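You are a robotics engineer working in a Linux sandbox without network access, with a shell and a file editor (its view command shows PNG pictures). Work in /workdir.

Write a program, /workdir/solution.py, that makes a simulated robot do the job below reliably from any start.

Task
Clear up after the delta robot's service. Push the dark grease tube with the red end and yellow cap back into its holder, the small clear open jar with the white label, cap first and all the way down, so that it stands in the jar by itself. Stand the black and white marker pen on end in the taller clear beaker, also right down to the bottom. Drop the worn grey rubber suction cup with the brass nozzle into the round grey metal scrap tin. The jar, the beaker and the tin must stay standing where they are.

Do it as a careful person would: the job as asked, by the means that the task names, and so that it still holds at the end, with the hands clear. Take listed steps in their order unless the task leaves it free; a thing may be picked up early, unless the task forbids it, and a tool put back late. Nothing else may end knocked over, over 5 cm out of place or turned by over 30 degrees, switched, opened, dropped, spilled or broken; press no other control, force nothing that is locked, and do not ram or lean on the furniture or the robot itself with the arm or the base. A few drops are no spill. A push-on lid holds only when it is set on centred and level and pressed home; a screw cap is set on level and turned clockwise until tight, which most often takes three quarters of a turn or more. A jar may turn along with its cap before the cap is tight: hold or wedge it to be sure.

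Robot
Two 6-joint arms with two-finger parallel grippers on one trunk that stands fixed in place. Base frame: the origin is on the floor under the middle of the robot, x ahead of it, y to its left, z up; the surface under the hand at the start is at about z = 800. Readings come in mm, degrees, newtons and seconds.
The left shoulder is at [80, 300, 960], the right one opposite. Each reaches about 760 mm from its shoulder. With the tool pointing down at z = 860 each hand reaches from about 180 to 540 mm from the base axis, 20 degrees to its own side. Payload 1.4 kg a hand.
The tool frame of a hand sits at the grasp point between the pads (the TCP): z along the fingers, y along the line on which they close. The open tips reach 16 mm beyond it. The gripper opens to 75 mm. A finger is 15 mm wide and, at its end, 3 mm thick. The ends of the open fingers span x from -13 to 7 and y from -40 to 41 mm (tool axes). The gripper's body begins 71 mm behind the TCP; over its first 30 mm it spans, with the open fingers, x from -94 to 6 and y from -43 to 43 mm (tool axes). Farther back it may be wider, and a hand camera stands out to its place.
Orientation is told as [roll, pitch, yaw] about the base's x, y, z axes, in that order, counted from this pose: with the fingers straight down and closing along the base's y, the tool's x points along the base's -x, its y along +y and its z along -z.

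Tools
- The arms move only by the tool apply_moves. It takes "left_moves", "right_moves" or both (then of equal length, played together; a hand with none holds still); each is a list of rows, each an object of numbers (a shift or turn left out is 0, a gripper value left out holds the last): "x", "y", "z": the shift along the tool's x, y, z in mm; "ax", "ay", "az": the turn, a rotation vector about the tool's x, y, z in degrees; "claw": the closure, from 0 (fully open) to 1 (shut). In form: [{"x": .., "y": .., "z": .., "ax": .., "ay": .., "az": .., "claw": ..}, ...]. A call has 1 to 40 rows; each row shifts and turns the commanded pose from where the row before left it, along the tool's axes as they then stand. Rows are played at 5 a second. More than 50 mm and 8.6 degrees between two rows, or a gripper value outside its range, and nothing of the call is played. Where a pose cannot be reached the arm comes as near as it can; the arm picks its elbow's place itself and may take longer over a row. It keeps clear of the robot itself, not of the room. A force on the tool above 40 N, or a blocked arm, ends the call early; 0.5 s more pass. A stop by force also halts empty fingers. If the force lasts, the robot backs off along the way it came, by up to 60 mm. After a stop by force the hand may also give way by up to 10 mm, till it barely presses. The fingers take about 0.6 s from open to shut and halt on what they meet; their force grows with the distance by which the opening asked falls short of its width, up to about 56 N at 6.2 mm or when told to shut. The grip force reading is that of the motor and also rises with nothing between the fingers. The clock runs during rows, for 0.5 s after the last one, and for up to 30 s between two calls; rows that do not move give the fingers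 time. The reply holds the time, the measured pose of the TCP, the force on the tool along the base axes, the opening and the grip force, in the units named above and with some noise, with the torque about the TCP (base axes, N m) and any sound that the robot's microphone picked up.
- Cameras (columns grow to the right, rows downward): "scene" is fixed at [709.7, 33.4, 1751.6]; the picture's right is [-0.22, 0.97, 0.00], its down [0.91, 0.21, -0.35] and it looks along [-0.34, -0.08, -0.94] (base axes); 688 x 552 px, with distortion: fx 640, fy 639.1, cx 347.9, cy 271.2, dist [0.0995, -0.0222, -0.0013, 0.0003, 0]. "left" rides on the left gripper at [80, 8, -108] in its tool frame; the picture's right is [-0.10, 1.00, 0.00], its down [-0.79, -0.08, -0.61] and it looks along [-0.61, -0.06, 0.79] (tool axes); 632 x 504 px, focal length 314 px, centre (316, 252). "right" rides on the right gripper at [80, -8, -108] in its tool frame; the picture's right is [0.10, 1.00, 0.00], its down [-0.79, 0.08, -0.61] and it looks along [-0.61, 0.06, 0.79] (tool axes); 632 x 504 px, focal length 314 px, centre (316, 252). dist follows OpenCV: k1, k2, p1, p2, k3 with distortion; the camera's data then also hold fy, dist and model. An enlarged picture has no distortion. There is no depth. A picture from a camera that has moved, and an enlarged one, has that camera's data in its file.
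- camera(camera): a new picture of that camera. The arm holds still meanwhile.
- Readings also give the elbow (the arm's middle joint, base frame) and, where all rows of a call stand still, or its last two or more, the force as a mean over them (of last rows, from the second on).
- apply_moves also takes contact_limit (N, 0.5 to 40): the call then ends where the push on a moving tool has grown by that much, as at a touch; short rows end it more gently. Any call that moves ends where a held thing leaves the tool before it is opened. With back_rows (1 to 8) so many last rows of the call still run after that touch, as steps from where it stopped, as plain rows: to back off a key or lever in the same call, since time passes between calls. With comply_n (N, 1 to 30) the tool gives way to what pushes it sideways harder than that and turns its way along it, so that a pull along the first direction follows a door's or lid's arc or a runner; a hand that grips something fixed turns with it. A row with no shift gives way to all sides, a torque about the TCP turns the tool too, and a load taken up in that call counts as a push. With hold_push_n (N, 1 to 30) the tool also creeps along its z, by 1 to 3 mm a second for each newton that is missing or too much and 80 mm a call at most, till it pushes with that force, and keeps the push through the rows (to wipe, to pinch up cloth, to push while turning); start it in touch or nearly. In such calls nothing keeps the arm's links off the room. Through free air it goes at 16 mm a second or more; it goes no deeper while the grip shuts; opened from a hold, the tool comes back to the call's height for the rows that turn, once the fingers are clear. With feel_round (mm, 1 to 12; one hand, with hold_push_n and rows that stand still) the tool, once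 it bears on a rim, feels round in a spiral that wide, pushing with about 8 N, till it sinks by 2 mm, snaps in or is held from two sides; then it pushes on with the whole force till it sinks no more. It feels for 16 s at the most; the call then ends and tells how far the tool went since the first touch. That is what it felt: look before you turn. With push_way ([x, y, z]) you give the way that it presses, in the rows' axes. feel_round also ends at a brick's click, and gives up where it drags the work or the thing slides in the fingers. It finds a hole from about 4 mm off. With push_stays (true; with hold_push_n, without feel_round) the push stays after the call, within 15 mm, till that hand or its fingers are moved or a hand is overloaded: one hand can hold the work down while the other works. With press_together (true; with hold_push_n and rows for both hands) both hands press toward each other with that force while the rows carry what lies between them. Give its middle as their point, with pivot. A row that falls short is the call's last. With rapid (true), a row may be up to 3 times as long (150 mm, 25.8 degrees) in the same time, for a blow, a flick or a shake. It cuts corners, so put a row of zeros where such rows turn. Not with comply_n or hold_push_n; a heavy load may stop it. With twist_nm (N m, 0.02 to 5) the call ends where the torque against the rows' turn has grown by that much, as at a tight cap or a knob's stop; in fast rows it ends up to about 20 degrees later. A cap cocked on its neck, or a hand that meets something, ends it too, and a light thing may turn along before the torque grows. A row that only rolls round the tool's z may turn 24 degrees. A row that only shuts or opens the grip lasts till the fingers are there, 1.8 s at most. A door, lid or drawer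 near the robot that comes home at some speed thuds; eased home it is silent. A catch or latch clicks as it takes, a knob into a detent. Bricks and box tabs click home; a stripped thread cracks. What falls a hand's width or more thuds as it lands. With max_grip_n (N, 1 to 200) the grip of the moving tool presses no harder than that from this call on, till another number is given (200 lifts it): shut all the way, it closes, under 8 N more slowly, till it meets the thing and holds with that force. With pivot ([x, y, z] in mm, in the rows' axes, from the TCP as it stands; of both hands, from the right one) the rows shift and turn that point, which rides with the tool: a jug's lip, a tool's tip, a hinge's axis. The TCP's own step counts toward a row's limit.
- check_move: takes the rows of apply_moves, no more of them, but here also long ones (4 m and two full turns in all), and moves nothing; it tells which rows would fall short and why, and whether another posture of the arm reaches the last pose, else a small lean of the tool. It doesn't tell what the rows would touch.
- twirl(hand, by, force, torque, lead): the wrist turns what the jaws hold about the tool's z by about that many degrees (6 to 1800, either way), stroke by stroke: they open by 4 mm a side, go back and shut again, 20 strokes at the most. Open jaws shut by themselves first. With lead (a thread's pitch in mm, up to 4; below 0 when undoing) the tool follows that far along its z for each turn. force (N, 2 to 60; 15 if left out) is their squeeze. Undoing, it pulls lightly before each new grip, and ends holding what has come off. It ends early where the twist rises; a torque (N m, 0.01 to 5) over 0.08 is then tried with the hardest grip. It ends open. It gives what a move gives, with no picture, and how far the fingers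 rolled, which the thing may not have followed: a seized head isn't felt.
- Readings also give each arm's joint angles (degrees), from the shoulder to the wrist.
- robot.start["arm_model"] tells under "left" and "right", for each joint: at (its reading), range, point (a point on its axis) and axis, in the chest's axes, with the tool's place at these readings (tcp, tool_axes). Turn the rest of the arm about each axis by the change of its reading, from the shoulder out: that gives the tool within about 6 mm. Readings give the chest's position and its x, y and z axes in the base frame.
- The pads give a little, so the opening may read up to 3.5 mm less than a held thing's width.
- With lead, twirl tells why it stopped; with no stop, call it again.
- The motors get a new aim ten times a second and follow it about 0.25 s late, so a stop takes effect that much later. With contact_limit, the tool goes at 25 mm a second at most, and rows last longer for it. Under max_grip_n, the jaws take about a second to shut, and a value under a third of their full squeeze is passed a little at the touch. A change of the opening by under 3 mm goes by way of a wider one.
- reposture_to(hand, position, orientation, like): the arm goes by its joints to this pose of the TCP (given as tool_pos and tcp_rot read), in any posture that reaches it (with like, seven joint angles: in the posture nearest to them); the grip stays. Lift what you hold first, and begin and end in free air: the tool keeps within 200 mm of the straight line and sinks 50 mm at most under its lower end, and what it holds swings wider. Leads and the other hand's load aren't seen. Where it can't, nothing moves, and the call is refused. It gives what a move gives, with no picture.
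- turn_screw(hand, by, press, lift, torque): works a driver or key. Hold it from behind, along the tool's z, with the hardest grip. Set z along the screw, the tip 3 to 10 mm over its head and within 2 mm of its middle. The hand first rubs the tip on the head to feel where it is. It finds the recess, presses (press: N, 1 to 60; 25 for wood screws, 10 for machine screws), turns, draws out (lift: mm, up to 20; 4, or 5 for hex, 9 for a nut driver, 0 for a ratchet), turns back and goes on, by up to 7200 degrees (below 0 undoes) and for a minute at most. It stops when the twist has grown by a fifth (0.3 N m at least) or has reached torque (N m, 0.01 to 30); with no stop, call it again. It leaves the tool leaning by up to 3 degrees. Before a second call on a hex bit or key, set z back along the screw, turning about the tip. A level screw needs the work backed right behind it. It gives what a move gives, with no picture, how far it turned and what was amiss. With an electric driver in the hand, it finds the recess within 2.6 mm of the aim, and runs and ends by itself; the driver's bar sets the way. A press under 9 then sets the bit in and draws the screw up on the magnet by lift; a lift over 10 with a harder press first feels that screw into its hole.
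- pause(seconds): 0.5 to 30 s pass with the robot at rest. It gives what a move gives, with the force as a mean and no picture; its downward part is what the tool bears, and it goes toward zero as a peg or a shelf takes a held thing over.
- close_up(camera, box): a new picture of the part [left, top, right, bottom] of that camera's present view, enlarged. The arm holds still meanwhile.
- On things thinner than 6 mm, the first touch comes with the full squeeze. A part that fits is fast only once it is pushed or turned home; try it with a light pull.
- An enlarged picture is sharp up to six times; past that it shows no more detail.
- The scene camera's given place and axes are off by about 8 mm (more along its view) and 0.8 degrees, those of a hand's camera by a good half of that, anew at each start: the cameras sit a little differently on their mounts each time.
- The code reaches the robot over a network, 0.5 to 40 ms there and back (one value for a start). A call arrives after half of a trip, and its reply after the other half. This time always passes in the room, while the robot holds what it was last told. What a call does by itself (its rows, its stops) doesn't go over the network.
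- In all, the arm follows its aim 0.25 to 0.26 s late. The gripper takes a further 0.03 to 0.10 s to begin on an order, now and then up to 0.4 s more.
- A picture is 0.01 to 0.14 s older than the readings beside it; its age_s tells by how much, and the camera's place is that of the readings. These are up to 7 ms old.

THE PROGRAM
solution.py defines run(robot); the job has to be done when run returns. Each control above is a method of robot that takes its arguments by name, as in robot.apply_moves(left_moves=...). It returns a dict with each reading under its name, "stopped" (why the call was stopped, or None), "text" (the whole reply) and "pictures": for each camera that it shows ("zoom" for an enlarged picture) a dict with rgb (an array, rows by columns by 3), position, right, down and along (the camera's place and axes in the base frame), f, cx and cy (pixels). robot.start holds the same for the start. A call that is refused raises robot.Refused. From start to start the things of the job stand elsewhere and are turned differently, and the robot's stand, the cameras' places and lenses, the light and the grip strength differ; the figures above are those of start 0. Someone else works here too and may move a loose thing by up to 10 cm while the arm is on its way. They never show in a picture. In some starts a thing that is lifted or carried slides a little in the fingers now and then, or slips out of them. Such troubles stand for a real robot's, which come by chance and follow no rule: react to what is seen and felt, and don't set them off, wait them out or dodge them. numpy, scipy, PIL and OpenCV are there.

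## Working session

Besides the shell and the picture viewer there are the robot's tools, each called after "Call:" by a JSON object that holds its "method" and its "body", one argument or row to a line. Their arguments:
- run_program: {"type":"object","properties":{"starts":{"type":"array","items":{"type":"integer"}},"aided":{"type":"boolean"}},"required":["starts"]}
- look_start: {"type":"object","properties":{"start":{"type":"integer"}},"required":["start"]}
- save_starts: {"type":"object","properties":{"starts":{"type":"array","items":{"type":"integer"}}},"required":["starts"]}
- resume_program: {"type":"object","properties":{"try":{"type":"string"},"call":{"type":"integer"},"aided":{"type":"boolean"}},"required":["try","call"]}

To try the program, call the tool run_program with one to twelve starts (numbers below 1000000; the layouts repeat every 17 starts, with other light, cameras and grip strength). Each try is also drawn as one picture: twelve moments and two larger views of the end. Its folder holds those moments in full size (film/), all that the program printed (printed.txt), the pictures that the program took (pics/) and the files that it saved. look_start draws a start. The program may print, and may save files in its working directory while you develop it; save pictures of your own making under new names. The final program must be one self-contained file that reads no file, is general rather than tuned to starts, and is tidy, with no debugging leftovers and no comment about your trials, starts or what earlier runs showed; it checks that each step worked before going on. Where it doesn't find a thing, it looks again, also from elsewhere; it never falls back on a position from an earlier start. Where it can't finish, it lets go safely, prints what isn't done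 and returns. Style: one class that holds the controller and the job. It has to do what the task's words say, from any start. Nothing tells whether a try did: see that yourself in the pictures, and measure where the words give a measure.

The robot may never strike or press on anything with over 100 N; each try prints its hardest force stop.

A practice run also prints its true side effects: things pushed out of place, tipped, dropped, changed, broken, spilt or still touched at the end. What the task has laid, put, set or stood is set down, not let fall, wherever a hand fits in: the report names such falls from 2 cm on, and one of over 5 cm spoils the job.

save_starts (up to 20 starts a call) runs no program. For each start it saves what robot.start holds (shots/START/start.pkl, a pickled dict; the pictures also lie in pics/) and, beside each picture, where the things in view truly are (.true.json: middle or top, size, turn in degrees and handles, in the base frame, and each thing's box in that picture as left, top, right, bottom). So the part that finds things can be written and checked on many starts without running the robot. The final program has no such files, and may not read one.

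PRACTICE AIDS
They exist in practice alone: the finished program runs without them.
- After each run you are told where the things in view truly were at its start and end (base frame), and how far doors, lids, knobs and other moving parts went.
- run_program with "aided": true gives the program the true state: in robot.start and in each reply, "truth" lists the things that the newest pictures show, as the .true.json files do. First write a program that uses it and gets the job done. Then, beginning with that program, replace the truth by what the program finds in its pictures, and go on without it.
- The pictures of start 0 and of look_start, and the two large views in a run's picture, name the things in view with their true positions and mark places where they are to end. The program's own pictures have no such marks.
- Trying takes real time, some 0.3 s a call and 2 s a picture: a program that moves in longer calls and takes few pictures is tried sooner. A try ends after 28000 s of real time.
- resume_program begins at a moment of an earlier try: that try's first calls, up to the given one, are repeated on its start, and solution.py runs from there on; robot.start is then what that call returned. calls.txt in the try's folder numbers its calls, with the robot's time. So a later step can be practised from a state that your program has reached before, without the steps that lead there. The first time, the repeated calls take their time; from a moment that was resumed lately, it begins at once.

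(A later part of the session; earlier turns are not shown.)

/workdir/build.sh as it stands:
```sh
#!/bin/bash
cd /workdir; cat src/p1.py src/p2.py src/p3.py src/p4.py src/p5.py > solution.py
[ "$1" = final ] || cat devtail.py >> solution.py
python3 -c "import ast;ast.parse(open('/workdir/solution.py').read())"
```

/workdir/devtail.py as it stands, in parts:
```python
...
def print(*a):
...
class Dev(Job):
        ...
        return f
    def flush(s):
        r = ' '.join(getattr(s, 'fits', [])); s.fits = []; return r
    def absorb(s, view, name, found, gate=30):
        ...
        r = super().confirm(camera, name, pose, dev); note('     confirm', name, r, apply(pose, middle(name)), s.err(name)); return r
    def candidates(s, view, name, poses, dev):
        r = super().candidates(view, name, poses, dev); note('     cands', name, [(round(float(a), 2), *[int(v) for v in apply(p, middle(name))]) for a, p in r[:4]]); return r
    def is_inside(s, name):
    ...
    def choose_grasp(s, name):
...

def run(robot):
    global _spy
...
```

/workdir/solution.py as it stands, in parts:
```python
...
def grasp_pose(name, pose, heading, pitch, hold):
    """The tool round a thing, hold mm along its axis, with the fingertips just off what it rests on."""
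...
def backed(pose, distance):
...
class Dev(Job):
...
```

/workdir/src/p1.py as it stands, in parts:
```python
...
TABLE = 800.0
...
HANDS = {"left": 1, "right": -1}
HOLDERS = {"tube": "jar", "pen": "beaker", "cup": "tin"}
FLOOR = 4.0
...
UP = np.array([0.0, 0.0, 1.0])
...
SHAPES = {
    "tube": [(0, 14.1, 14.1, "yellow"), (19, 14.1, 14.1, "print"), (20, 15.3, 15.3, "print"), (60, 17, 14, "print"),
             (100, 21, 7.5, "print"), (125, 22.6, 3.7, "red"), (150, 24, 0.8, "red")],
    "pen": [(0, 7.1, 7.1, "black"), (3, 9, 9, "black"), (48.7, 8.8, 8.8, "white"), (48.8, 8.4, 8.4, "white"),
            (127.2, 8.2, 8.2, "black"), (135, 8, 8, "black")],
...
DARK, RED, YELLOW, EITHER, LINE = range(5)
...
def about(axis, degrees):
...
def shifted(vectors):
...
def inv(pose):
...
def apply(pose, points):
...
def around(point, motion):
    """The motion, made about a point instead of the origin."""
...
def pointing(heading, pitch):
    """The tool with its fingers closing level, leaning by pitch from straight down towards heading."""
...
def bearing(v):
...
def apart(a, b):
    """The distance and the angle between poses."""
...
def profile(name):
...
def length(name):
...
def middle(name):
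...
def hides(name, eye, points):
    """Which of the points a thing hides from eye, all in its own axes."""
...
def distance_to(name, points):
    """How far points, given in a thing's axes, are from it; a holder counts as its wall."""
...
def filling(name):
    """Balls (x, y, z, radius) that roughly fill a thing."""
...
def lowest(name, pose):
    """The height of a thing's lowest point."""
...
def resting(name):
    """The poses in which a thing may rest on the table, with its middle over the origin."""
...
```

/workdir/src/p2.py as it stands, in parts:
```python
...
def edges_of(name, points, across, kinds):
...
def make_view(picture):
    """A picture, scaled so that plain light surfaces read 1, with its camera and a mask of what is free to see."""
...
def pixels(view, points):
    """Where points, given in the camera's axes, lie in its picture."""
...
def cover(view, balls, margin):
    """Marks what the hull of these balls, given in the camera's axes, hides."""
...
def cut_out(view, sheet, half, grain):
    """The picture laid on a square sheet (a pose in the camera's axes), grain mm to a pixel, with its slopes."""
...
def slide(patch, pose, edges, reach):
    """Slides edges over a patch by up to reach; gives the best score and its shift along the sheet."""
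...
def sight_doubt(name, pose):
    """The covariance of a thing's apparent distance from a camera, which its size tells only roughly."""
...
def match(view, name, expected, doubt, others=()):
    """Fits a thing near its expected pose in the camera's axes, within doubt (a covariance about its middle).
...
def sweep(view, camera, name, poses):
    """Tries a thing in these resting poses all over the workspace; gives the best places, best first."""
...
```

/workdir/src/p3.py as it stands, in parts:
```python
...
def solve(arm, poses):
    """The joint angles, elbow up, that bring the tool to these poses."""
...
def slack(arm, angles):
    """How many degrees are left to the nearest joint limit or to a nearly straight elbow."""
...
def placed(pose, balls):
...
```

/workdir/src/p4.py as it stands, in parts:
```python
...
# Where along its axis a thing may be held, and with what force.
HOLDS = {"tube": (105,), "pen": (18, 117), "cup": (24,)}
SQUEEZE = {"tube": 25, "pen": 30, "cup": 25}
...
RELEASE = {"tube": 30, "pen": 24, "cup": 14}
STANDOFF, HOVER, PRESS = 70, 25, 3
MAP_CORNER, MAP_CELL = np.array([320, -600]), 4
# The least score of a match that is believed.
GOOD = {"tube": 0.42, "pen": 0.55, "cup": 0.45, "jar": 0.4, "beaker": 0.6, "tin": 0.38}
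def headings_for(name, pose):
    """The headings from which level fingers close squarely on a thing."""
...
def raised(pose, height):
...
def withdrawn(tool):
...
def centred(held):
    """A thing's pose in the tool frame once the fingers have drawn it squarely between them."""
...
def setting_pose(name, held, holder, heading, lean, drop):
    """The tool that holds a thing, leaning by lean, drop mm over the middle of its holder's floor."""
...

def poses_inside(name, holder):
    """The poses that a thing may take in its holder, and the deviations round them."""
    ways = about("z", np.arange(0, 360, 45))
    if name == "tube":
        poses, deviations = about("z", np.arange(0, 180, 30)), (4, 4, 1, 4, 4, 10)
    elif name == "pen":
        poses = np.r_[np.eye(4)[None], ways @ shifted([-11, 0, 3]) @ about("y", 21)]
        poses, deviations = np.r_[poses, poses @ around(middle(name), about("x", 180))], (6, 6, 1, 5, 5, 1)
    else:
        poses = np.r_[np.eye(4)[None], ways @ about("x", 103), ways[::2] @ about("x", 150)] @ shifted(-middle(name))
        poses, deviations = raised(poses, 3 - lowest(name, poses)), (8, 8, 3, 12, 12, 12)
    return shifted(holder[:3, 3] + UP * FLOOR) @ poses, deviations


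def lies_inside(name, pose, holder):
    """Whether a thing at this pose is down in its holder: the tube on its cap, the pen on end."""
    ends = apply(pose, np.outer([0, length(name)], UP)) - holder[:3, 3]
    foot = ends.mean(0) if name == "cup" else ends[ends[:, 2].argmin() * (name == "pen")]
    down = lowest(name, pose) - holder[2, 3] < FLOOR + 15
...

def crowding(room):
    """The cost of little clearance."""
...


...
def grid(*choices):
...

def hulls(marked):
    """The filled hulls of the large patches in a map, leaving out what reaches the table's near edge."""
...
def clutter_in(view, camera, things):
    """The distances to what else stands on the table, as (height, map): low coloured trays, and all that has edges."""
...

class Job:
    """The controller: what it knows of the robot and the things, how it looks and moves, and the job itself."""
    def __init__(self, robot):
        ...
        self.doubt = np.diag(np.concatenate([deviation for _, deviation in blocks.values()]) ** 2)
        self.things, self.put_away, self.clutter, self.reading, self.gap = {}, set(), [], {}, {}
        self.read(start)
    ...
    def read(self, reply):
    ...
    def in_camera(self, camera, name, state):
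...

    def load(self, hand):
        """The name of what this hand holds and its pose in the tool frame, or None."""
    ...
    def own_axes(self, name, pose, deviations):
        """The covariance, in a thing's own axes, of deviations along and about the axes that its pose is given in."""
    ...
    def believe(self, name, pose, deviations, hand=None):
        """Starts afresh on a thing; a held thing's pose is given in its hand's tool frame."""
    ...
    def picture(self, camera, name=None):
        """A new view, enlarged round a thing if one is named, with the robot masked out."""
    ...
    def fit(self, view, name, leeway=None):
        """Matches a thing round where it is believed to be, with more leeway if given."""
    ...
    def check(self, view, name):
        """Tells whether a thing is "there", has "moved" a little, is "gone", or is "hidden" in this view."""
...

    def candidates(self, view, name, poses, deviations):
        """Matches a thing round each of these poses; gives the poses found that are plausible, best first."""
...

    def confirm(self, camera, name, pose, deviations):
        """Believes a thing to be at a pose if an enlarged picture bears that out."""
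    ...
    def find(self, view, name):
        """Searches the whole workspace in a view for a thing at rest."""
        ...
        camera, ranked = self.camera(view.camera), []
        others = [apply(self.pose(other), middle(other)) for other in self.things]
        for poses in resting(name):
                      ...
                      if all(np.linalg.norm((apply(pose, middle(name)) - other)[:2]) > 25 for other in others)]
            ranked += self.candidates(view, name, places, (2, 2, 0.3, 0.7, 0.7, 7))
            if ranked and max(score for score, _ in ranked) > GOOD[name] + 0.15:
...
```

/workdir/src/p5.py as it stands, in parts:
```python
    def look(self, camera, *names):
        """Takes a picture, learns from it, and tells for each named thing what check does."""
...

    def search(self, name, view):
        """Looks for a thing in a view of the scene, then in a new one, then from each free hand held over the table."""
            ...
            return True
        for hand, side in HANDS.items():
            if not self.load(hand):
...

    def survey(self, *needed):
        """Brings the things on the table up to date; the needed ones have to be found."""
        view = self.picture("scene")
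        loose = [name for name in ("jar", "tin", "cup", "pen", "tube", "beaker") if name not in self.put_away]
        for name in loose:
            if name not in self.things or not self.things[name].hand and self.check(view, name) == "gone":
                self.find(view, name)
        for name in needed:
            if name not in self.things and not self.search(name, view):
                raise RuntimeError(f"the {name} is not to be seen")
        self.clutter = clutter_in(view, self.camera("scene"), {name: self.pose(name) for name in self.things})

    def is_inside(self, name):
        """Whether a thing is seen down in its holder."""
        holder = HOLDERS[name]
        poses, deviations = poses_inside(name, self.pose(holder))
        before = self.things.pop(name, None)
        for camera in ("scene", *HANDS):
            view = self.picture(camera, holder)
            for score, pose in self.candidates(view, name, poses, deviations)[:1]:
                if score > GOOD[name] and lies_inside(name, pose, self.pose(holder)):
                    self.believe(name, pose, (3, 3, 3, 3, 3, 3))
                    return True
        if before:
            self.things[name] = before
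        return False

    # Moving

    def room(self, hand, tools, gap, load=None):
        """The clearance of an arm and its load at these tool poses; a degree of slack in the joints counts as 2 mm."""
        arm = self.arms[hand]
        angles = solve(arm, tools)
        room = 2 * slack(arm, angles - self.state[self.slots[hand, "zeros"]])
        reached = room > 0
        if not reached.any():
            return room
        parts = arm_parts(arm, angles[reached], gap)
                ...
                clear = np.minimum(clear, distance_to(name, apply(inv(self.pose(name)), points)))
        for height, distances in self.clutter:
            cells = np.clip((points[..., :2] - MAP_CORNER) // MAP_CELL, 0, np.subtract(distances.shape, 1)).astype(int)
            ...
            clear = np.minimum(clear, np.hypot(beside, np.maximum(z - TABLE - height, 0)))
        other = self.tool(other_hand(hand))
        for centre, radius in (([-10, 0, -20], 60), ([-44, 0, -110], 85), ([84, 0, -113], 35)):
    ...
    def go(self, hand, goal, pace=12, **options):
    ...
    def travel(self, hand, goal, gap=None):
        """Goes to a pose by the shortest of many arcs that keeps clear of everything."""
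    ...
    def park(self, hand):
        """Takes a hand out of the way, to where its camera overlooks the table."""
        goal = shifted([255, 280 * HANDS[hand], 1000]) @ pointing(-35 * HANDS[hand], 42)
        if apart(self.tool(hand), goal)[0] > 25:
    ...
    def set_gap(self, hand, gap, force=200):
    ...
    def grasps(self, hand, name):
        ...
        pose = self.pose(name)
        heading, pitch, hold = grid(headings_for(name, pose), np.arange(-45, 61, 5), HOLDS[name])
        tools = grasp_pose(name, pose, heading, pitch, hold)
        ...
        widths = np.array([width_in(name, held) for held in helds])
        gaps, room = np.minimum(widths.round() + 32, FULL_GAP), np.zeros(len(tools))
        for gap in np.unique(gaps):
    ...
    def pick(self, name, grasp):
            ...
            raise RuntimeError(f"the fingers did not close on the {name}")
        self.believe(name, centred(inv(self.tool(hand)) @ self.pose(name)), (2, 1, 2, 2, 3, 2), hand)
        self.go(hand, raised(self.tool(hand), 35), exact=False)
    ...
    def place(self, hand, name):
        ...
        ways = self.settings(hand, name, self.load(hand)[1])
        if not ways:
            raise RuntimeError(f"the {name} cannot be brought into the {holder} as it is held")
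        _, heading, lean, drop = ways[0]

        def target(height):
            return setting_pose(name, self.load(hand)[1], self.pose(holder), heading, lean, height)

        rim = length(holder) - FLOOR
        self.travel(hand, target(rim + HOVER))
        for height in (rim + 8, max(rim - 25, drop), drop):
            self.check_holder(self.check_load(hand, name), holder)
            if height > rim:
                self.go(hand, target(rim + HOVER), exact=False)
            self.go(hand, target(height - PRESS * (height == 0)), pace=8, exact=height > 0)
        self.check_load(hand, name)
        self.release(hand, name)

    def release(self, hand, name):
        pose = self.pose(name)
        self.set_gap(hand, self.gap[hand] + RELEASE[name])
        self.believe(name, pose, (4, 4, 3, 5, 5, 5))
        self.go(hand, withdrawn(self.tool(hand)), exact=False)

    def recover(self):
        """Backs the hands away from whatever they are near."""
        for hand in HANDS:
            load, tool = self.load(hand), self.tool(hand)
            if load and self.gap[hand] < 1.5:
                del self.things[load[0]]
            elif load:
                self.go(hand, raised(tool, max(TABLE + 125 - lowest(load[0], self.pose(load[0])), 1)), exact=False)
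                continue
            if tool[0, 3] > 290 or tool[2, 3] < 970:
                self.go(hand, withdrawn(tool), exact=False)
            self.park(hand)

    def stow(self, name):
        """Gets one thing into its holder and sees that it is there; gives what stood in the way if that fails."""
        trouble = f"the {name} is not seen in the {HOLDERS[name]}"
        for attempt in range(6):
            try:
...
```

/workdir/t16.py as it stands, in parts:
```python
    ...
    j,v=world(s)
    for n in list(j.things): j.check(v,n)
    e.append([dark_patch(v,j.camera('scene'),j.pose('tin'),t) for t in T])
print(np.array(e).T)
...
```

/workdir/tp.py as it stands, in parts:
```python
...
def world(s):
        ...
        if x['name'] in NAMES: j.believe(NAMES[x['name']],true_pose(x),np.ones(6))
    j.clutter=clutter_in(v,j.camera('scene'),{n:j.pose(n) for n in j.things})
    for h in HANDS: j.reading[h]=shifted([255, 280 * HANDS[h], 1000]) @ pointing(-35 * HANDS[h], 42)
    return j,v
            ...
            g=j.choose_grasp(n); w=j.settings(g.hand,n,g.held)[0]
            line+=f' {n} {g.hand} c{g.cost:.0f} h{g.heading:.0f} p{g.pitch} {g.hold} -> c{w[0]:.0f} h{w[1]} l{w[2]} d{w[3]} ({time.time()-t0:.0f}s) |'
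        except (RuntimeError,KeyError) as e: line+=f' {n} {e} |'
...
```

```bash
cd /workdir && cp -r src src_v1 && python3 - <<'EOF'
import re
def sub(f,a,b):
    s=open(f).read(); assert s.count(a)==1,(f,a,s.count(a)); open(f,'w').write(s.replace(a,b))
def between(f,a,b,new):
    s=open(f).read(); i=s.index(a); k=s.index(b,i) if b else len(s); open(f,'w').write(s[:i]+new+s[k:])
between('src/p1.py','    "tube": [(0, 14.1','    "pen": [','''    "tube": [(0, 14.5, 14.5, "yellow"), (21.1, 14.5, 14.5, "print"), (22.1, 15.1, 15.1, "print"),
             (45, 15.4, 15.3, "print"), (65, 17.1, 13.9, "print"), (100, 21.3, 6.7, "print"), (118, 22, 2.6, "print"),
             (129.3, 22.6, 1.3, "red"), (150, 23.8, 0.7, "red")],
''')
p4='src/p4.py'
between(p4,'def poses_inside','def crowding','''def poses_inside(name, holder):
    """The poses that the tube or the pen may take in its holder, and the deviations round them."""
    if name == "tube":
        poses, deviations = about("z", np.arange(0, 180, 30)), (4, 4, 2, 4, 4, 10)
    else:
        poses = np.r_[np.eye(4)[None], about("z", np.arange(0, 360, 45)) @ shifted([-11, 0, 3]) @ about("y", 21)]
        poses, deviations = np.r_[poses, poses @ around(middle(name), about("x", 180))], (6, 6, 2, 5, 5, 1)
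    return shifted(holder[:3, 3] + UP * FLOOR) @ poses, deviations


def stands_inside(name, pose, holder):
    """Whether a thing at this pose stands on its holder's floor: the tube on its cap, the pen on either end."""
    ends = apply(pose, np.outer([0, length(name)], UP)) - holder[:3, 3]
    foot = ends[ends[:, 2].argmin() if name == "pen" else 0]
    return foot[2] < FLOOR + 15 and np.linalg.norm(foot[:2]) < profile(HOLDERS[name])[1, 0] and abs(pose[2, 2]) > 0.8


''')
between(p4,'def hulls','class Job','''# Surroundings

def panel_in(view, camera):
    """The pose of the end of the control panel's dark top, found by the light rim round it."""
    sheet = inv(camera) @ shifted([600, -260, TABLE + PANEL.height])
    steps, half = np.linspace(-1, 1, 30), PANEL.width / 2
    sides = [np.c_[half * steps, 0 * steps], *(np.c_[half * side + 0 * steps, 80 * (steps - 1)] for side in (1, -1))]
    points = np.pad(np.concatenate(sides), ((0, 0), (0, 1)))
    inward = np.repeat([[0, -1, 0], [-1, 0, 0], [1, 0, 0]], len(steps), 0)
    kinds = np.full(2 * len(points), DARK)
    edges = edges_of("panel", np.r_[points, points - PANEL.rim * inward], np.r_[inward, -inward], kinds)
    patch = cut_out(view, sheet, 340, 2.0)
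    fits = [(*slide(patch, sheet @ turn, edges, 160), turn) for turn in about("z", np.arange(-4, 5))]
    _, shift, turn = max(fits, key=lambda fit: fit[0])
    return camera @ sheet @ shifted(shift) @ turn


def distance_to_panel(points):
    """How far points, given in the panel's axes, are from its case and from the field of its keys."""
    beyond = np.stack([np.abs(points[..., 0]) - PANEL.width / 2, points[..., 1], points[..., 2]], -1)
    return np.min([np.linalg.norm(np.maximum(beyond - corner, 0), axis=-1) for corner in PANEL.corners], 0)


def trays_in(view, camera, things):
    """A map of the distances to the red and blue trays."""
    view = Record(**{**vars(view), "free": cv2.erode(view.free, np.ones((7, 7)))})
    for name, pose in things.items():
        cover(view, placed(inv(camera) @ pose, filling(name)), 16)
    red, green, blue = np.moveaxis(cv2.GaussianBlur(view.rgb, (0, 0), 1), 2, 0)
    coloured = view.free * ((red > 1.6 * green + 0.05) | (blue > 1.12 * green + 0.05))
    x, y = MAP_CORNER[:, None, None] + MAP_CELL * np.mgrid[:130, :200]
    where = pixels(view, apply(inv(camera), np.stack([x, y, np.full(x.shape, TABLE + TRAY_HEIGHT - 7)], -1)))
    marked = cv2.remap(coloured, where.astype(np.float32), None, cv2.INTER_NEAREST)
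    marked, free = cv2.morphologyEx(marked, cv2.MORPH_OPEN, np.ones((3, 3))), np.ones(x.shape, np.uint8)
    for hull in map(cv2.convexHull, cv2.findContours(marked, cv2.RETR_EXTERNAL, cv2.CHAIN_APPROX_SIMPLE)[0]):
        if hull[:, 0, 1].min() > 5 and cv2.contourArea(hull) > 200:
            cv2.fillConvexPoly(free, hull, 0)
    return MAP_CELL * np.clip(cv2.distanceTransform(free, cv2.DIST_L2, 5) - 1, 0, 100)


def dark_spot(view, tin):
    """The radius of the largest dark spot on the light floor of the tin, whose pose is given in the camera's axes."""
    patch = cut_out(view, tin @ shifted(UP * FLOOR), 70, 1.0)
    y, x = np.mgrid[-70:71, -70:71]
    floor = np.stack([x, y, np.full(x.shape, FLOOR)], -1).reshape(-1, 3)
    seen = (np.hypot(x, y) < 41) & (patch.free > 0) & ~hides("tin", inv(tin)[:3, 3], floor).reshape(x.shape)
    grey = patch.rgb.mean(2)
    light = np.median(grey[np.hypot(x, y) > 65]) + np.percentile(np.r_[grey[seen], 0], 90)
    return cv2.distanceTransform((seen & (grey < 0.35 * light)).astype(np.uint8), cv2.DIST_L2, 5).max()


''')
sub(p4,'''STANDOFF, HOVER, PRESS = 70, 25, 3
MAP_CORNER, MAP_CELL = np.array([320, -600]), 4
''','''STANDOFF, HOVER, PRESS = 70, 25, 8
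# The control panel's top, with how far its case and its keys reach beyond that top's edges.
PANEL = Record(width=239, height=62, rim=7, corners=((9, 10, 2), (-17, -16, 14)))
MAP_CORNER, MAP_CELL, TRAY_HEIGHT = np.array([320, -200]), 4, 32
''')
sub(p4,'self.things, self.put_away, self.clutter, self.reading, self.gap = {}, set(), [], {}, {}',
 'self.things, self.taken_from, self.put_away, self.reading, self.gap = {}, {}, set(), {}, {}\n        self.panel = self.trays = None')
between(p4,'    def candidates','    def confirm','''    def candidates(self, view, name, poses, deviations, scaled=True):
        """Matches a thing round each of these poses, at a free scale or not; gives the plausible fits, best first."""
        camera, screens, ranked = self.camera(view.camera), self.screens(view, name), []
        for pose in poses:
            expected = inv(camera) @ pose
            doubt = self.own_axes(name, pose, deviations) + scaled * sight_doubt(name, expected)
            found = match(view, name, expected, doubt, screens)
            if found.seen > 0.35 and found.score > GOOD[name] * 0.8:
                ranked.append((found.score * found.seen ** 0.3, camera @ found.pose))
        return sorted(ranked, key=lambda entry: -entry[0])

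''')
between(p4,'        others = [apply(self.pose(other)','            ranked += self.cand','''        holders = [(self.pose(other)[:2, 3], profile(other)[1, 0]) for other in HOLDERS.values() if other in self.things]
        for poses in resting(name):
            places = [pose for pose in sweep(view, camera, name, poses)
                      if all(np.linalg.norm(apply(pose, middle(name))[:2] - spot) > radius for spot, radius in holders)]
''')
p5='src/p5.py'
between(p5,'    def survey','    # Moving','''    def survey(self, *needed):
        """Brings the things on the table up to date; the needed ones have to be found."""
        view = self.picture("scene")
        for name in ("jar", "tin", "cup", "pen", "tube", "beaker"):
            if name in self.put_away or self.holding(name):
                continue
            if name not in self.things or self.check(view, name) == "gone":
                self.find(view, name)
        for name in needed:
            if name not in self.things and not self.search(name, view):
                raise RuntimeError(f"the {name} is not to be seen")
        for name in self.put_away:
            if HOLDERS[name] in self.things and apart(self.pose(name), self.pose(HOLDERS[name]))[0] > 150:
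                self.presume_inside(name)
        if self.panel is None or not any(map(self.load, HANDS)):
            self.panel = panel_in(view, self.camera("scene"))
            self.trays = trays_in(view, self.camera("scene"), {name: self.pose(name) for name in self.things})

    def presume_inside(self, name):
        self.believe(name, raised(self.pose(HOLDERS[name]), FLOOR), (10, 10, 3, 10, 10, 90))

    def is_inside(self, name):
        """Whether a thing is seen down in its holder."""
        holder = HOLDERS[name]
        if name == "cup":
            view = self.picture("scene", holder)
            filled = dark_spot(view, self.in_camera("scene", holder, self.state)) > 12
            return filled and not self.find(self.picture("scene"), name)
        poses, deviations = poses_inside(name, self.pose(holder))
        for camera in ("scene", *HANDS):
            for score, pose in self.candidates(self.picture(camera, holder), name, poses, deviations, scaled=False)[:1]:
                if score > GOOD[name] and stands_inside(name, pose, self.pose(holder)):
                    self.believe(name, pose, (3, 3, 3, 3, 3, 3))
                    return True
        return False

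''')
EOF
cat > t22.py <<'EOF'
from tp import *
j,v=None,None
st=pickle.load(open('shots/1/start.pkl','rb')); j=Job(Record(start=st))
for x in (235,255,275):
  for z in (1000,1030):
    print(x,z,[ (p,round(float(slack(j.arms['right'],solve(j.arms['right'],shifted([x,-280,z])@pointing(35,p)))))) for p in (42,50,55,60)], solve(j.arms['right'],shifted([x,-280,z])@pointing(35,55)))
print(j.arms['right'].limits)
EOF
python3 t22.py
```

```text
235 1000 [(42, 27), (50, 29), (55, 29), (60, 29)] [-27.29 -52.08 139.48  59.02  43.51 -47.52]
235 1030 [(42, 21), (50, 23), (55, 24), (60, 24)] [-27.29 -49.6  131.92  64.09  43.51 -47.52]
255 1000 [(42, 31), (50, 34), (55, 35), (60, 32)] [-22.63 -48.62 139.57  51.64  46.22 -42.14]
255 1030 [(42, 25), (50, 29), (55, 31), (60, 33)] [-22.63 -46.56 132.09  57.07  46.22 -42.14]
275 1000 [(42, 35), (50, 39), (55, 36), (60, 32)] [-19.27 -44.46 139.08  45.55  48.32 -38.57]
275 1030 [(42, 29), (50, 34), (55, 37), (60, 40)] [-19.27 -42.87 131.7   51.34  48.32 -38.57]
[[-148.  173.]
 [ -88.  118.]
 [   2.  175.]
 [ -88.   88.]
 [   2.  178.]
 [-118.  118.]]
```

```bash
cd /workdir && cat > ed.py <<'EOF'
def sub(f,a,b):
    f=f'/workdir/src/{f}.py'; s=open(f).read(); assert s.count(a)==1,(f,a,s.count(a)); open(f,'w').write(s.replace(a,b))
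def span(f,a,b,new):
    f=f'/workdir/src/{f}.py'; s=open(f).read(); assert s.count(a)==1,(a,s.count(a)); i=s.index(a); k=s.index(b,i) if b else len(s); open(f,'w').write(s[:i]+new+s[k:])
EOF
python3 - <<'EOF'
from ed import *
sub('p4','HOVER, PRESS = 70, 25, 8','HOVER, PRESS, ATTEMPTS = 70, 25, 6, 6')
sub('p4','''    def load(self, hand):''','''    def holding(self, name):
        """The hand that holds a thing, or None."""
        return self.things[name].hand if name in self.things else None

    def load(self, hand):''')
span('p5','    def search','        for hand, side in HANDS','''    def search(self, name):
        """Looks for a thing in a new view of the scene, with any load moved aside, then from each free hand."""
        for hand in filter(self.load, HANDS):
            carried, held = self.load(hand)
            self.travel(hand, raised(self.taken_from[carried] @ inv(held), 130))
        if self.find(self.picture("scene"), name):
            return True
''')
sub('p5','not self.search(name, view)','not self.search(name)')
span('p5','        for height, distances in self.clutter','        other = self.tool(other','''        if self.panel is not None:
            cells = np.clip((points[..., :2] - MAP_CORNER) // MAP_CELL, 0, np.subtract(self.trays.shape, 1)).astype(int)
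            trays = np.hypot(self.trays[cells[..., 0], cells[..., 1]], np.maximum(z - TABLE - TRAY_HEIGHT, 0))
            clear = np.min([clear, trays, distance_to_panel(apply(inv(self.panel), points))], 0)
''')
sub('p5','shifted([255, 280 * HANDS[hand], 1000]) @ pointing(-35 * HANDS[hand], 42)','shifted([255, 280 * HANDS[hand], 1020]) @ pointing(-35 * HANDS[hand], 52)')
sub('p5','''            return filled and not self.find(self.picture("scene"), name)
''','''            if not filled or self.find(self.picture("scene"), name):
                return False
            self.presume_inside(name)
            return True
''')
sub('p5','''        self.believe(name, centred(''','''        self.taken_from[name] = self.pose(name)
        self.believe(name, centred(''')
span('p5','        if not ways:','def run(robot)','''        if not ways:
            self.put_down(hand, name)
            raise RuntimeError(f"the {name} cannot be brought into the {holder} as it was held")
        _, heading, lean, drop = ways[0]

        def target(height):
            return setting_pose(name, self.load(hand)[1], self.pose(holder), heading, lean, height)

        rim = length(holder) - FLOOR
        self.travel(hand, target(rim + HOVER))
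        for height in (rim + 8, max(rim - 25, drop), max(drop, 2)):
            self.check_holder(self.check_load(hand, name), holder)
            if height > rim:
                self.go(hand, target(rim + HOVER), exact=False)
            self.go(hand, target(height), pace=8)
        if drop == 0:
            self.go(hand, raised(self.tool(hand), -PRESS), pace=4, exact=False)
        self.check_load(hand, name)
        self.release(hand, name)
        self.put_away.add(name)

    def put_down(self, hand, name):
        """Sets a held thing on a free spot of the table, resting as it did before."""
        load, before = self.load(hand), self.taken_from[name]
        x, y, turn = grid(np.arange(370, 531, 40), np.arange(-240, 241, 40), np.arange(-90, 91, 30))
        centre = apply(before, middle(name)) * [1, 1, 0]
        tools = shifted(np.c_[x, y, 0 * x]) @ about("z", turn) @ shifted(-centre) @ before @ inv(load[1])
        room = np.minimum(self.room(hand, raised(tools, 25), self.gap[hand], load),
                          self.room(hand, np.stack([tools, withdrawn(tools)]), self.gap[hand] + RELEASE[name]).min(0))
        best = np.argmin(crowding(room) + 0.02 * apart(self.tool(hand), tools)[0])
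        if room[best] < 0:
            raise RuntimeError(f"there is no free spot for the {name}")
        self.travel(hand, raised(tools[best], 35))
        self.go(hand, raised(tools[best], 2), pace=8)
        self.go(hand, raised(self.tool(hand), -PRESS), pace=4, exact=False)
        self.release(hand, name)

    def release(self, hand, name):
        pose = self.pose(name)
        self.set_gap(hand, self.gap[hand] + RELEASE[name])
        self.believe(name, pose, (4, 4, 3, 5, 5, 5))
        self.go(hand, withdrawn(self.tool(hand)), exact=False)

    def recover(self):
        """Backs the hands away from whatever they are near."""
        for hand in HANDS:
            load, tool = self.load(hand), self.tool(hand)
            if load and self.gap[hand] < 1.5:
                del self.things[load[0]]
            elif load:
                self.go(hand, raised(tool, max(TABLE + 125 - lowest(load[0], self.pose(load[0])), 1)), exact=False)
                continue
            if tool[0, 3] > 290 or tool[2, 3] < 970:
                self.go(hand, withdrawn(tool), exact=False)
            self.park(hand)

    def is_done(self, name):
        """Looks over the table and tells whether a thing is in its holder."""
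        self.recover()
        self.survey(HOLDERS[name])
        if name in self.things and name not in self.put_away:
            return False
        if self.is_inside(name):
            self.put_away.add(name)
            return True
        self.put_away.discard(name)
        self.things.pop(name, None)
        return False

    def bring(self, name):
        """Takes a thing to its holder, from the table or from the hand that has it."""
        if name not in self.things:
            self.survey(name, HOLDERS[name])
        if not self.holding(name):
            self.pick(name, self.choose_grasp(name))
        hand = self.holding(name)
        self.place(hand, name)
        self.park(hand)

    def stow(self, name):
        """Works at one thing till it is seen in its holder; gives what stood in the way if that fails."""
        trouble = "it is not seen there"
        for attempts_left in range(ATTEMPTS, -1, -1):
            try:
                if self.is_done(name):
                    return None
                if attempts_left:
                    self.bring(name)
                elif self.holding(name):
                    self.put_down(self.holding(name), name)
                    self.recover()
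            except (RuntimeError, self.robot.Refused) as error:
                trouble = self.noted(error)
        if name not in self.things and HOLDERS[name] in self.things:
            self.presume_inside(name)
            self.put_away.add(name)
        return trouble

    def noted(self, error):
        return str(error)

    def prepare(self):
        """Finds each hand's camera by its fingers, clears the view, and sees the table with all cameras."""
        for hand in HANDS:
            view = make_view(self.robot.start["pictures"][hand])
            view.camera = hand
            found = self.fit(view, "fingers")
            if found.score > 0.5:
                self.absorb(view, "fingers", found)
        for hand in HANDS:
            self.go(hand, shifted([-100, 0, 10]) @ self.tool(hand), pace=25, exact=False)
            self.park(hand)
        self.survey()
        for hand in HANDS:
            self.look(hand)

    def run(self):
        self.prepare()
        troubles = {name: self.stow(name) for name in HOLDERS}
        for name, holder in HOLDERS.items():
            trouble = troubles[name] or self.stow(name)
            if trouble:
                print(f"Not done: the {name} is not in the {holder}: {trouble}.")


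''')
s=open('devtail.py').read()
s=s.replace("def candidates(s, view, name, poses, dev):\n        r = super().candidates(view, name, poses, dev)","def candidates(s, view, name, poses, dev, **k):\n        r = super().candidates(view, name, poses, dev, **k)")
s=s.replace("    def flush(s):","    def noted(s, e):\n        print('TROUBLE', str(e)[:150]); return str(e)\n    def flush(s):")
open('devtail.py','w').write(s)
s=open('tp.py').read()
s=s.replace("j.clutter=clutter_in(v,j.camera('scene'),{n:j.pose(n) for n in j.things})","""for n in list(j.things): j.check(v,n)
    j.panel=panel_in(v,j.camera('scene')); j.trays=trays_in(v,j.camera('scene'),{n:j.pose(n) for n in j.things})""").replace("1000]) @ pointing(-35 * HANDS[h], 42)","1020]) @ pointing(-35 * HANDS[h], 52)")
open('tp.py','w').write(s)
EOF
./build.sh && time python3 tp.py $(seq 0 16)
```

```text
0: tube left c11 h-90 p40 105 -> c1 h-30 l0 d0 (0s) | pen right c13 h90 p-10 117 -> c1 h20 l0 d0 (0s) | cup right c16 h15 p45 24 -> c18 h40 l-20 d60 (2s) |
1: tube left c11 h-90 p40 105 -> c0 h-30 l0 d0 (0s) | pen right c13 h270 p-10 18 -> c1 h20 l0 d0 (0s) | cup right c18 h315 p35 24 -> c19 h40 l-30 d46 (1s) |
2: tube left c11 h-90 p40 105 -> c0 h-30 l0 d0 (0s) | pen right c13 h270 p-10 18 -> c1 h30 l0 d0 (0s) | cup right c23 h45 p15 24 -> c18 h20 l-50 d46 (1s) |
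3: tube left c11 h-90 p40 105 -> c0 h-30 l0 d0 (0s) | pen right c14 h270 p-10 18 -> c1 h30 l0 d0 (0s) | cup right c27 h15 p25 24 -> c19 h0 l-40 d46 (0s) |
4: tube left c11 h-90 p40 105 -> c0 h-30 l0 d0 (0s) | pen right c13 h270 p-10 18 -> c1 h30 l0 d0 (0s) | cup right c23 h0 p10 24 -> c18 h20 l-40 d46 (2s) |
5: tube left c11 h-90 p40 105 -> c0 h-30 l0 d0 (0s) | pen right c14 h270 p-10 18 -> c1 h30 l0 d0 (0s) | cup right c16 h15 p40 24 -> c18 h10 l-30 d46 (1s) |
6: tube left c11 h-90 p40 105 -> c0 h-30 l0 d0 (0s) | pen right c14 h270 p-10 18 -> c1 h30 l0 d0 (0s) | cup right c38 h120 p-25 24 -> c22 h20 l-90 d60 (0s) |
7: tube left c13 h-90 p20 105 -> c1 h-20 l0 d0 (0s) | pen right c13 h90 p0 117 -> c5 h0 l0 d0 (0s) | cup right c27 h135 p-10 24 -> c20 h30 l-60 d46 (1s) |
8: tube left c13 h-90 p20 105 -> c1 h-20 l0 d0 (0s) | pen right c13 h90 p0 117 -> c4 h20 l0 d0 (0s) | cup right c16 h30 p40 24 -> c16 h10 l-30 d46 (3s) |
9: tube left c11 h-90 p40 105 -> c0 h-30 l0 d0 (0s) | pen right c14 h270 p-10 18 -> c1 h30 l0 d0 (0s) | cup right c17 h330 p40 24 -> c16 h30 l-30 d46 (1s) |
10: tube left c11 h-90 p40 105 -> c0 h-30 l0 d0 (0s) | pen right c14 h270 p-10 18 -> c1 h30 l0 d0 (0s) | cup right c16 h0 p40 24 -> c17 h10 l-30 d46 (1s) |
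11: tube left c13 h-90 p20 105 -> c1 h-20 l0 d0 (0s) | pen right c13 h90 p0 117 -> c5 h-10 l0 d0 (0s) | cup right c18 h315 p40 24 -> c17 h30 l-30 d46 (2s) |
12: tube left c11 h-90 p40 105 -> c0 h-30 l0 d0 (0s) | pen right c14 h270 p-10 18 -> c1 h30 l0 d0 (0s) | cup right c16 h15 p40 24 -> c17 h0 l-30 d46 (2s) |
13: tube left c12 h-90 p40 105 -> c1 h-30 l0 d0 (0s) | pen right c13 h270 p-10 18 -> c1 h30 l0 d0 (0s) | cup right c18 h345 p40 24 -> c20 h40 l-30 d46 (1s) |
14: tube left c11 h-90 p40 105 -> c0 h-30 l0 d0 (0s) | pen right c13 h270 p-10 18 -> c1 h30 l0 d0 (0s) | cup right c31 h105 p10 24 -> c18 h40 l-50 d46 (1s) |
15: tube left c13 h-90 p20 105 -> c1 h-20 l0 d0 (0s) | pen right c13 h90 p0 117 -> c4 h50 l0 d0 (0s) | cup right c18 h345 p40 24 -> c17 h20 l-30 d46 (1s) |
16: tube left c11 h-90 p40 105 -> c0 h-30 l0 d0 (0s) | pen right c14 h270 p-10 18 -> c1 h30 l0 d0 (0s) | cup right c22 h75 p20 24 -> c17 h20 l-50 d46 (1s) |
real	0m34.452s
user	0m34.147s
sys	0m0.497s
```

```bash
cd /workdir && ./build.sh && cat >> solution.py <<'EOF'

def _exp(s):
    s.prepare()
    hand='right'
    g=lambda hold: grasp_pose('cup', s.pose('cup'), 15, 35, hold)
    print('room', s.room(hand, np.stack([g(24),g(50)]), 60))
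    s.travel(hand, backed(g(52),70), 50)
    for d in (70,30):
        s.look(hand,'cup'); s.go(hand, backed(g(52),d))
    for hold in (52,48,44,40):
        s.look(hand,'cup'); s.go(hand, g(hold)); s.look(hand,'cup'); s.go(hand, g(hold))
        s.set_gap(hand,0,25)
        s.picture(hand); 
        t=s.tool(hand)
        print('hold',hold,'tips z',round(apply(s.tool(hand),[6,0,15])[2],1),'gap',s.gap[hand], _spy.truth['cup']['centre'],_spy.truth['cup']['tilt'])
        if s.gap[hand]>5:
            try:
                s.go(hand, raised(t,25), exact=False); s.go(hand, raised(t,25)@about('y',-12), exact=False); s.picture(hand)
                print('  lifted gap',s.gap[hand], _spy.truth['cup']['centre'],_spy.truth['cup']['tilt'])
                s.go(hand, raised(t,25), exact=False); s.go(hand,t)
            except RuntimeError as e: print(e)
        s.set_gap(hand,56)
Dev.run=_exp
EOF
```

```text
(no output)
```

Call:
{"method": "run_program", "body": {
  "starts": [12],
  "aided": true
}}

```text
start 12: the program ran to its end; ended at 98 s after 84 calls; force stops 0; side effects: none; picture: runs/010_start12/film.png
truly, at the start (base frame, mm): grease tube middle [420.0, 200.0, 875.0], turned -90.0 degrees; nut jar middle [480.0, 70.0, 834.0], turned -90.0 degrees; worn suction cup middle [549.0, -162.0, 823.0], turned -152.0 degrees; scrap tin middle [697.0, -98.0, 830.0], turned 7.0 degrees; marker pen middle [370.0, -70.0, 809.0], turned -90.0 degrees; water beaker middle [527.0, -23.0, 850.0], turned 8.0 degrees; down key middle [538.0, -292.0, 867.0], slid to -0.0 (shut 0.0, open 4.0); out key middle [530.0, -385.0, 867.0], slid to -0.0 (shut 0.0, open 4.0); jog-left key middle [574.0, -342.0, 867.0], slid to -0.0 (shut 0.0, open 4.0);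 red reject tray middle [590.0, 350.0, 815.0], turned -93.0 degrees; up key middle [608.0, -292.0, 867.0], slid to -0.0 (shut 0.0, open 4.0); jog-right key middle [574.0, -428.0, 867.0], slid to -0.0 (shut 0.0, open 4.0); home key middle [538.0, -480.0, 867.0], slid to -0.0 (shut 0.0, open 4.0); in key middle [616.0, -385.0, 867.0], slid to -0.0 (shut 0.0, open 4.0); sample tile middle [590.0, 185.0, 809.0], turned -89.0 degrees; blue tile tray middle [590.0, 185.0, 815.0], turned -88.0 degrees
truly, at the end (base frame, mm): grease tube middle [420.0, 200.0, 875.0], turned -90.0 degrees; nut jar middle [480.0, 70.0, 834.0], turned -90.0 degrees; worn suction cup middle [539.0, -165.0, 823.0], turned -173.0 degrees; scrap tin middle [697.0, -98.0, 830.0], turned 7.0 degrees; marker pen middle [370.0, -70.0, 809.0], turned -90.0 degrees; water beaker middle [527.0, -23.0, 850.0], turned 8.0 degrees; down key middle [538.0, -292.0, 867.0], slid to -0.0 (shut 0.0, open 4.0); up key middle [608.0, -292.0, 867.0], slid to -0.0 (shut 0.0, open 4.0); tile chip middle [696.0, -119.0, 809.0], turned 7.0 degrees; tile chip middle [696.0, -98.0, 809.0], turned 7.0 degrees; jog-left key middle [574.0, -342.0, 867.0], slid to -0.0 (shut 0.0, open 4.0); tile chip middle [697.0, -76.0, 809.0], turned 7.0 degrees; out key middle [530.0, -385.0, 867.0], slid to -0.0 (shut 0.0, open 4.0); in key middle [616.0, -385.0, 867.0], slid to -0.0 (shut 0.0, open 4.0); jog-right key middle [574.0, -428.0, 867.0], slid to -0.0 (shut 0.0, open 4.0); home key middle [538.0, -480.0, 867.0], slid to -0.0 (shut 0.0, open 4.0)
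truly, parts that move: down key slides from 0 (shut) to 4 (open) mm: -0 at the start, -0 to -0 on the way, -0 at the end; out key slides from 0 (shut) to 4 (open) mm: -0 at the start, -0 to -0 on the way, -0 at the end; jog-left key slides from 0 (shut) to 4 (open) mm: -0 at the start, -0 to -0 on the way, -0 at the end; up key slides from 0 (shut) to 4 (open) mm: -0 at the start, -0 to -0 on the way, -0 at the end; jog-right key slides from 0 (shut) to 4 (open) mm: -0 at the start, -0 to -0 on the way, -0 at the end; home key slides from 0 (shut) to 4 (open) mm: -0 at the start, -0 to -0 on the way, -0 at the end; in key slides from 0 (shut) to 4 (open) mm: -0 at the start, -0 to -0 on the way, -0 at the end; turn key slides from 0 (shut) to 4 (open) mm: -0 at the start, -0 to -0 on the way, -0 at the end
13 room [10.2 15.8]
36 hold 52 tips z 833.2 gap 20.1 [549.0, -162.0, 823.0] 0
39   lifted gap 20.1 [552.0, -162.0, 853.0] 12
50 hold 48 tips z 832.3 gap 0.7 [536.0, -166.0, 823.0] 0
61 hold 44 tips z 829.2 gap 40.1 [537.0, -166.0, 823.0] 0
64   lifted gap 40.1 [539.0, -165.0, 851.0] 12
75 hold 40 tips z 824.8 gap 41.0 [537.0, -164.0, 823.0] 0
78   lifted gap 41.0 [539.0, -164.0, 853.0] 12
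calls 85 cpu 11
```

```bash
cd /workdir && python3 - <<'EOF'
from ed import *
sub('p4','"cup": (24,)}','"cup": (30,)}')
sub('p5','''        heading, pitch, hold = grid(headings_for(name, pose), np.arange(-45, 61, 5), HOLDS[name])''','''        heading, pitch, hold, spare = grid(headings_for(name, pose), np.arange(-45, 61, 5), HOLDS[name], (32, 22))''')
sub('p5','widths.round() + 32','widths.round() + spare')
s=open('tp.py').read()
s=s.replace("p{g.pitch} {g.hold} ->","p{g.pitch} {g.hold} g{g.gap:.0f} r{j.room(g.hand,backed(j.grasp_now(n,g),[0,25,70]),g.gap).min():.0f} ->").replace("line+=f' {n} {g.hand}","if n=='cup': line+=f' {n} {g.hand}")
open('tp.py','w').write(s)
EOF
./build.sh && time python3 tp.py $(seq 0 16)
cat > t23.py <<'EOF'
from tp import *
rng=np.random.default_rng(0)
for name,cen in (('tube',(440,150)),('pen',(420,-80)),('cup',(600,-120))):
  bad=0;n=0
  for s in (1,2,5,7,12):
    j,v=world(s)
    for m in HOLDERS:
        if m==name: break
        j.presume_inside(m)
    for k in range(12):
        while True:
            P=resting(name)[0 if name=='pen' else 1]; P=P[rng.integers(len(P))]
            P=shifted([*(np.array(cen)+rng.uniform(-90,90,2)),0])@P
            b=placed(P,filling(name)); pts=b[:,:3]
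            c=min([(distance_to(o,apply(inv(j.pose(o)),pts))-b[:,3]).min() for o in j.things if o!=name]+[(distance_to_panel(apply(inv(j.panel),pts))-b[:,3]).min()])
            cells=np.clip((pts[:,:2]-MAP_CORNER)//MAP_CELL,0,np.subtract(j.trays.shape,1)).astype(int)
            c=min(c,(j.trays[cells[:,0],cells[:,1]]-b[:,3]).min())
            if c>0 and all(np.linalg.norm(apply(P,middle(name))[:2]-j.pose(h)[:2,3])>45 for h in HOLDERS.values()): break
        j.believe(name,P,np.ones(6)); n+=1
        try: g=j.choose_grasp(name)
        except RuntimeError: bad+=1; print(name,s,apply(P,middle(name)).round(),'axis',round(bearing(P[:3,2])),'clear',round(c),[len(j.grasps(h,name)) for h in HANDS])
  print(name,bad,'of',n)
EOF
time python3 t23.py
```

```text
0: cup right c14 h15 p45 30 g72 r17 -> c15 h40 l-20 d46 (2s) |
1: cup right c16 h315 p45 30 g72 r17 -> c17 h40 l-20 d46 (2s) |
2: cup right c21 h345 p35 30 g62 r12 -> c17 h20 l-40 d46 (1s) |
3: cup right c24 h30 p20 30 g62 r12 -> c18 h0 l-50 d46 (1s) |
4: cup right c20 h30 p35 30 g62 r12 -> c15 h20 l-20 d46 (2s) |
5: cup right c14 h15 p40 30 g72 r17 -> c16 h10 l-30 d46 (1s) |
6: cup right c34 h120 p-30 30 g62 r10 -> c22 h20 l-90 d60 (0s) |
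7: cup left c22 h300 p50 30 g62 r12 -> c15 h10 l-20 d46 (2s) |
8: cup right c14 h30 p45 30 g72 r17 -> c14 h20 l-20 d46 (3s) |
9: cup right c16 h330 p50 30 g72 r17 -> c14 h30 l-20 d46 (1s) |
10: cup right c14 h0 p40 30 g72 r17 -> c15 h10 l-30 d46 (1s) |
11: cup left c16 h315 p50 30 g72 r17 -> c15 h0 l-20 d46 (2s) |
12: cup right c14 h15 p40 30 g72 r17 -> c16 h0 l-30 d46 (2s) |
13: cup right c16 h345 p40 30 g72 r17 -> c17 h40 l-30 d46 (1s) |
14: cup right c25 h75 p20 30 g62 r11 -> c16 h40 l-40 d46 (1s) |
15: cup right c16 h345 p50 30 g72 r17 -> c15 h20 l-20 d46 (1s) |
16: cup right c19 h75 p20 30 g72 r17 -> c16 h20 l-50 d46 (2s) |
tube 2 [372. 112. 815.] axis -10 clear 4 [17, 26]
tube 7 [363. 146. 815.] axis 0 clear 8 [18, 10]
tube 7 [382. 181. 815.] axis -20 clear 5 [17, 0]
tube 12 [365. 123. 815.] axis -50 clear 18 [16, 0]
tube 12 [420. 144. 815.] axis -90 clear 1 [12, 0]
tube 5 of 60
pen 2 [445. -28. 809.] axis -132 clear 10 [0, 0]
pen 5 [459. -83. 809.] axis 180 clear 59 [24, 36]
pen 5 [470. -20. 809.] axis 0 clear 26 [31, 33]
pen 3 of 60
cup 1 [ 670. -162.  820.] axis 70 clear 0 [0, 0]
cup 1 [640. -88. 820.] axis 130 clear 8 [0, 0]
cup 1 [628. -86. 820.] axis -90 clear 9 [0, 0]
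cup 1 [ 511. -177.  820.] axis 110 clear 31 [0, 0]
cup 1 [ 578. -189.  820.] axis -130 clear 19 [0, 0]
cup 1 [ 638. -168.  820.] axis -150 clear 29 [0, 0]
cup 1 [ 587. -185.  820.] axis -10 clear 21 [0, 0]
cup 1 [629. -75. 820.] axis 150 clear 14 [0, 0]
cup 1 [ 634. -146.  820.] axis -110 clear 22 [0, 0]
cup 1 [ 679. -205.  820.] axis -90 clear 13 [0, 0]
cup 1 [ 543. -166.  820.] axis -10 clear 8 [0, 0]
cup 1 [591. -52. 820.] axis -50 clear 6 [0, 0]
cup 2 [ 652. -176.  820.] axis -150 clear 48 [0, 0]
cup 2 [ 567. -142.  820.] axis 110 clear 44 [0, 0]
cup 2 [595. -62. 820.] axis -110 clear 34 [0, 6]
cup 2 [541. -57. 820.] axis 70 clear 18 [0, 0]
cup 2 [ 524. -208.  820.] axis -110 clear 7 [0, 2]
cup 2 [ 563. -138.  820.] axis -130 clear 46 [0, 3]
cup 2 [ 596. -187.  820.] axis -110 clear 30 [0, 0]
cup 2 [ 579. -166.  820.] axis 70 clear 52 [0, 0]
cup 2 [593. -39. 820.] axis 30 clear 15 [0, 0]
cup 2 [ 515. -198.  820.] axis -110 clear 17 [0, 0]
cup 2 [ 630. -170.  820.] axis 50 clear 51 [0, 0]
cup 5 [554. -79. 820.] axis -110 clear 7 [0, 3]
cup 5 [ 670. -118.  820.] axis -70 clear 4 [0, 0]
cup 5 [ 551. -128.  820.] axis -110 clear 51 [0, 4]
cup 5 [ 646. -132.  820.] axis 70 clear 23 [0, 0]
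cup 5 [513. -81. 820.] axis -150 clear 37 [0, 16]
cup 5 [ 582. -120.  820.] axis -150 clear 40 [0, 8]
cup 5 [ 611. -102.  820.] axis -30 clear 23 [0, 0]
cup 5 [674. -40. 820.] axis -130 clear 4 [0, 0]
cup 5 [ 654. -188.  820.] axis 150 clear 35 [0, 6]
cup 5 [ 621. -161.  820.] axis -70 clear 54 [0, 0]
cup 7 [612. -34. 820.] axis -170 clear 17 [0, 0]
cup 7 [ 688. -135.  820.] axis 90 clear 30 [0, 0]
cup 7 [543. -69. 820.] axis 50 clear 22 [0, 0]
cup 7 [ 663. -164.  820.] axis -110 clear 4 [0, 0]
cup 7 [642. -58. 820.] axis 170 clear 0 [0, 0]
cup 7 [538. -31. 820.] axis -110 clear 29 [0, 0]
cup 7 [ 675. -158.  820.] axis 10 clear 21 [0, 0]
cup 7 [ 649. -175.  820.] axis -170 clear 4 [0, 0]
cup 7 [ 553. -161.  820.] axis 30 clear 13 [0, 0]
cup 7 [ 679. -147.  820.] axis -130 clear 23 [0, 0]
cup 12 [ 576. -195.  820.] axis 50 clear 26 [0, 0]
cup 12 [628. -81. 820.] axis -110 clear 8 [0, 0]
cup 12 [589. -31. 820.] axis 30 clear 2 [0, 0]
cup 12 [ 622. -175.  820.] axis -110 clear 33 [0, 0]
cup 12 [613. -92. 820.] axis -70 clear 17 [0, 0]
cup 12 [595. -31. 820.] axis -90 clear 16 [0, 0]
cup 12 [583. -54. 820.] axis -130 clear 12 [0, 0]
cup 12 [589. -51. 820.] axis 30 clear 10 [0, 0]
cup 51 of 60
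real	0m40.966s
user	0m40.618s
sys	0m0.524s

real	0m30.901s
user	0m30.920s
sys	0m0.212s
```

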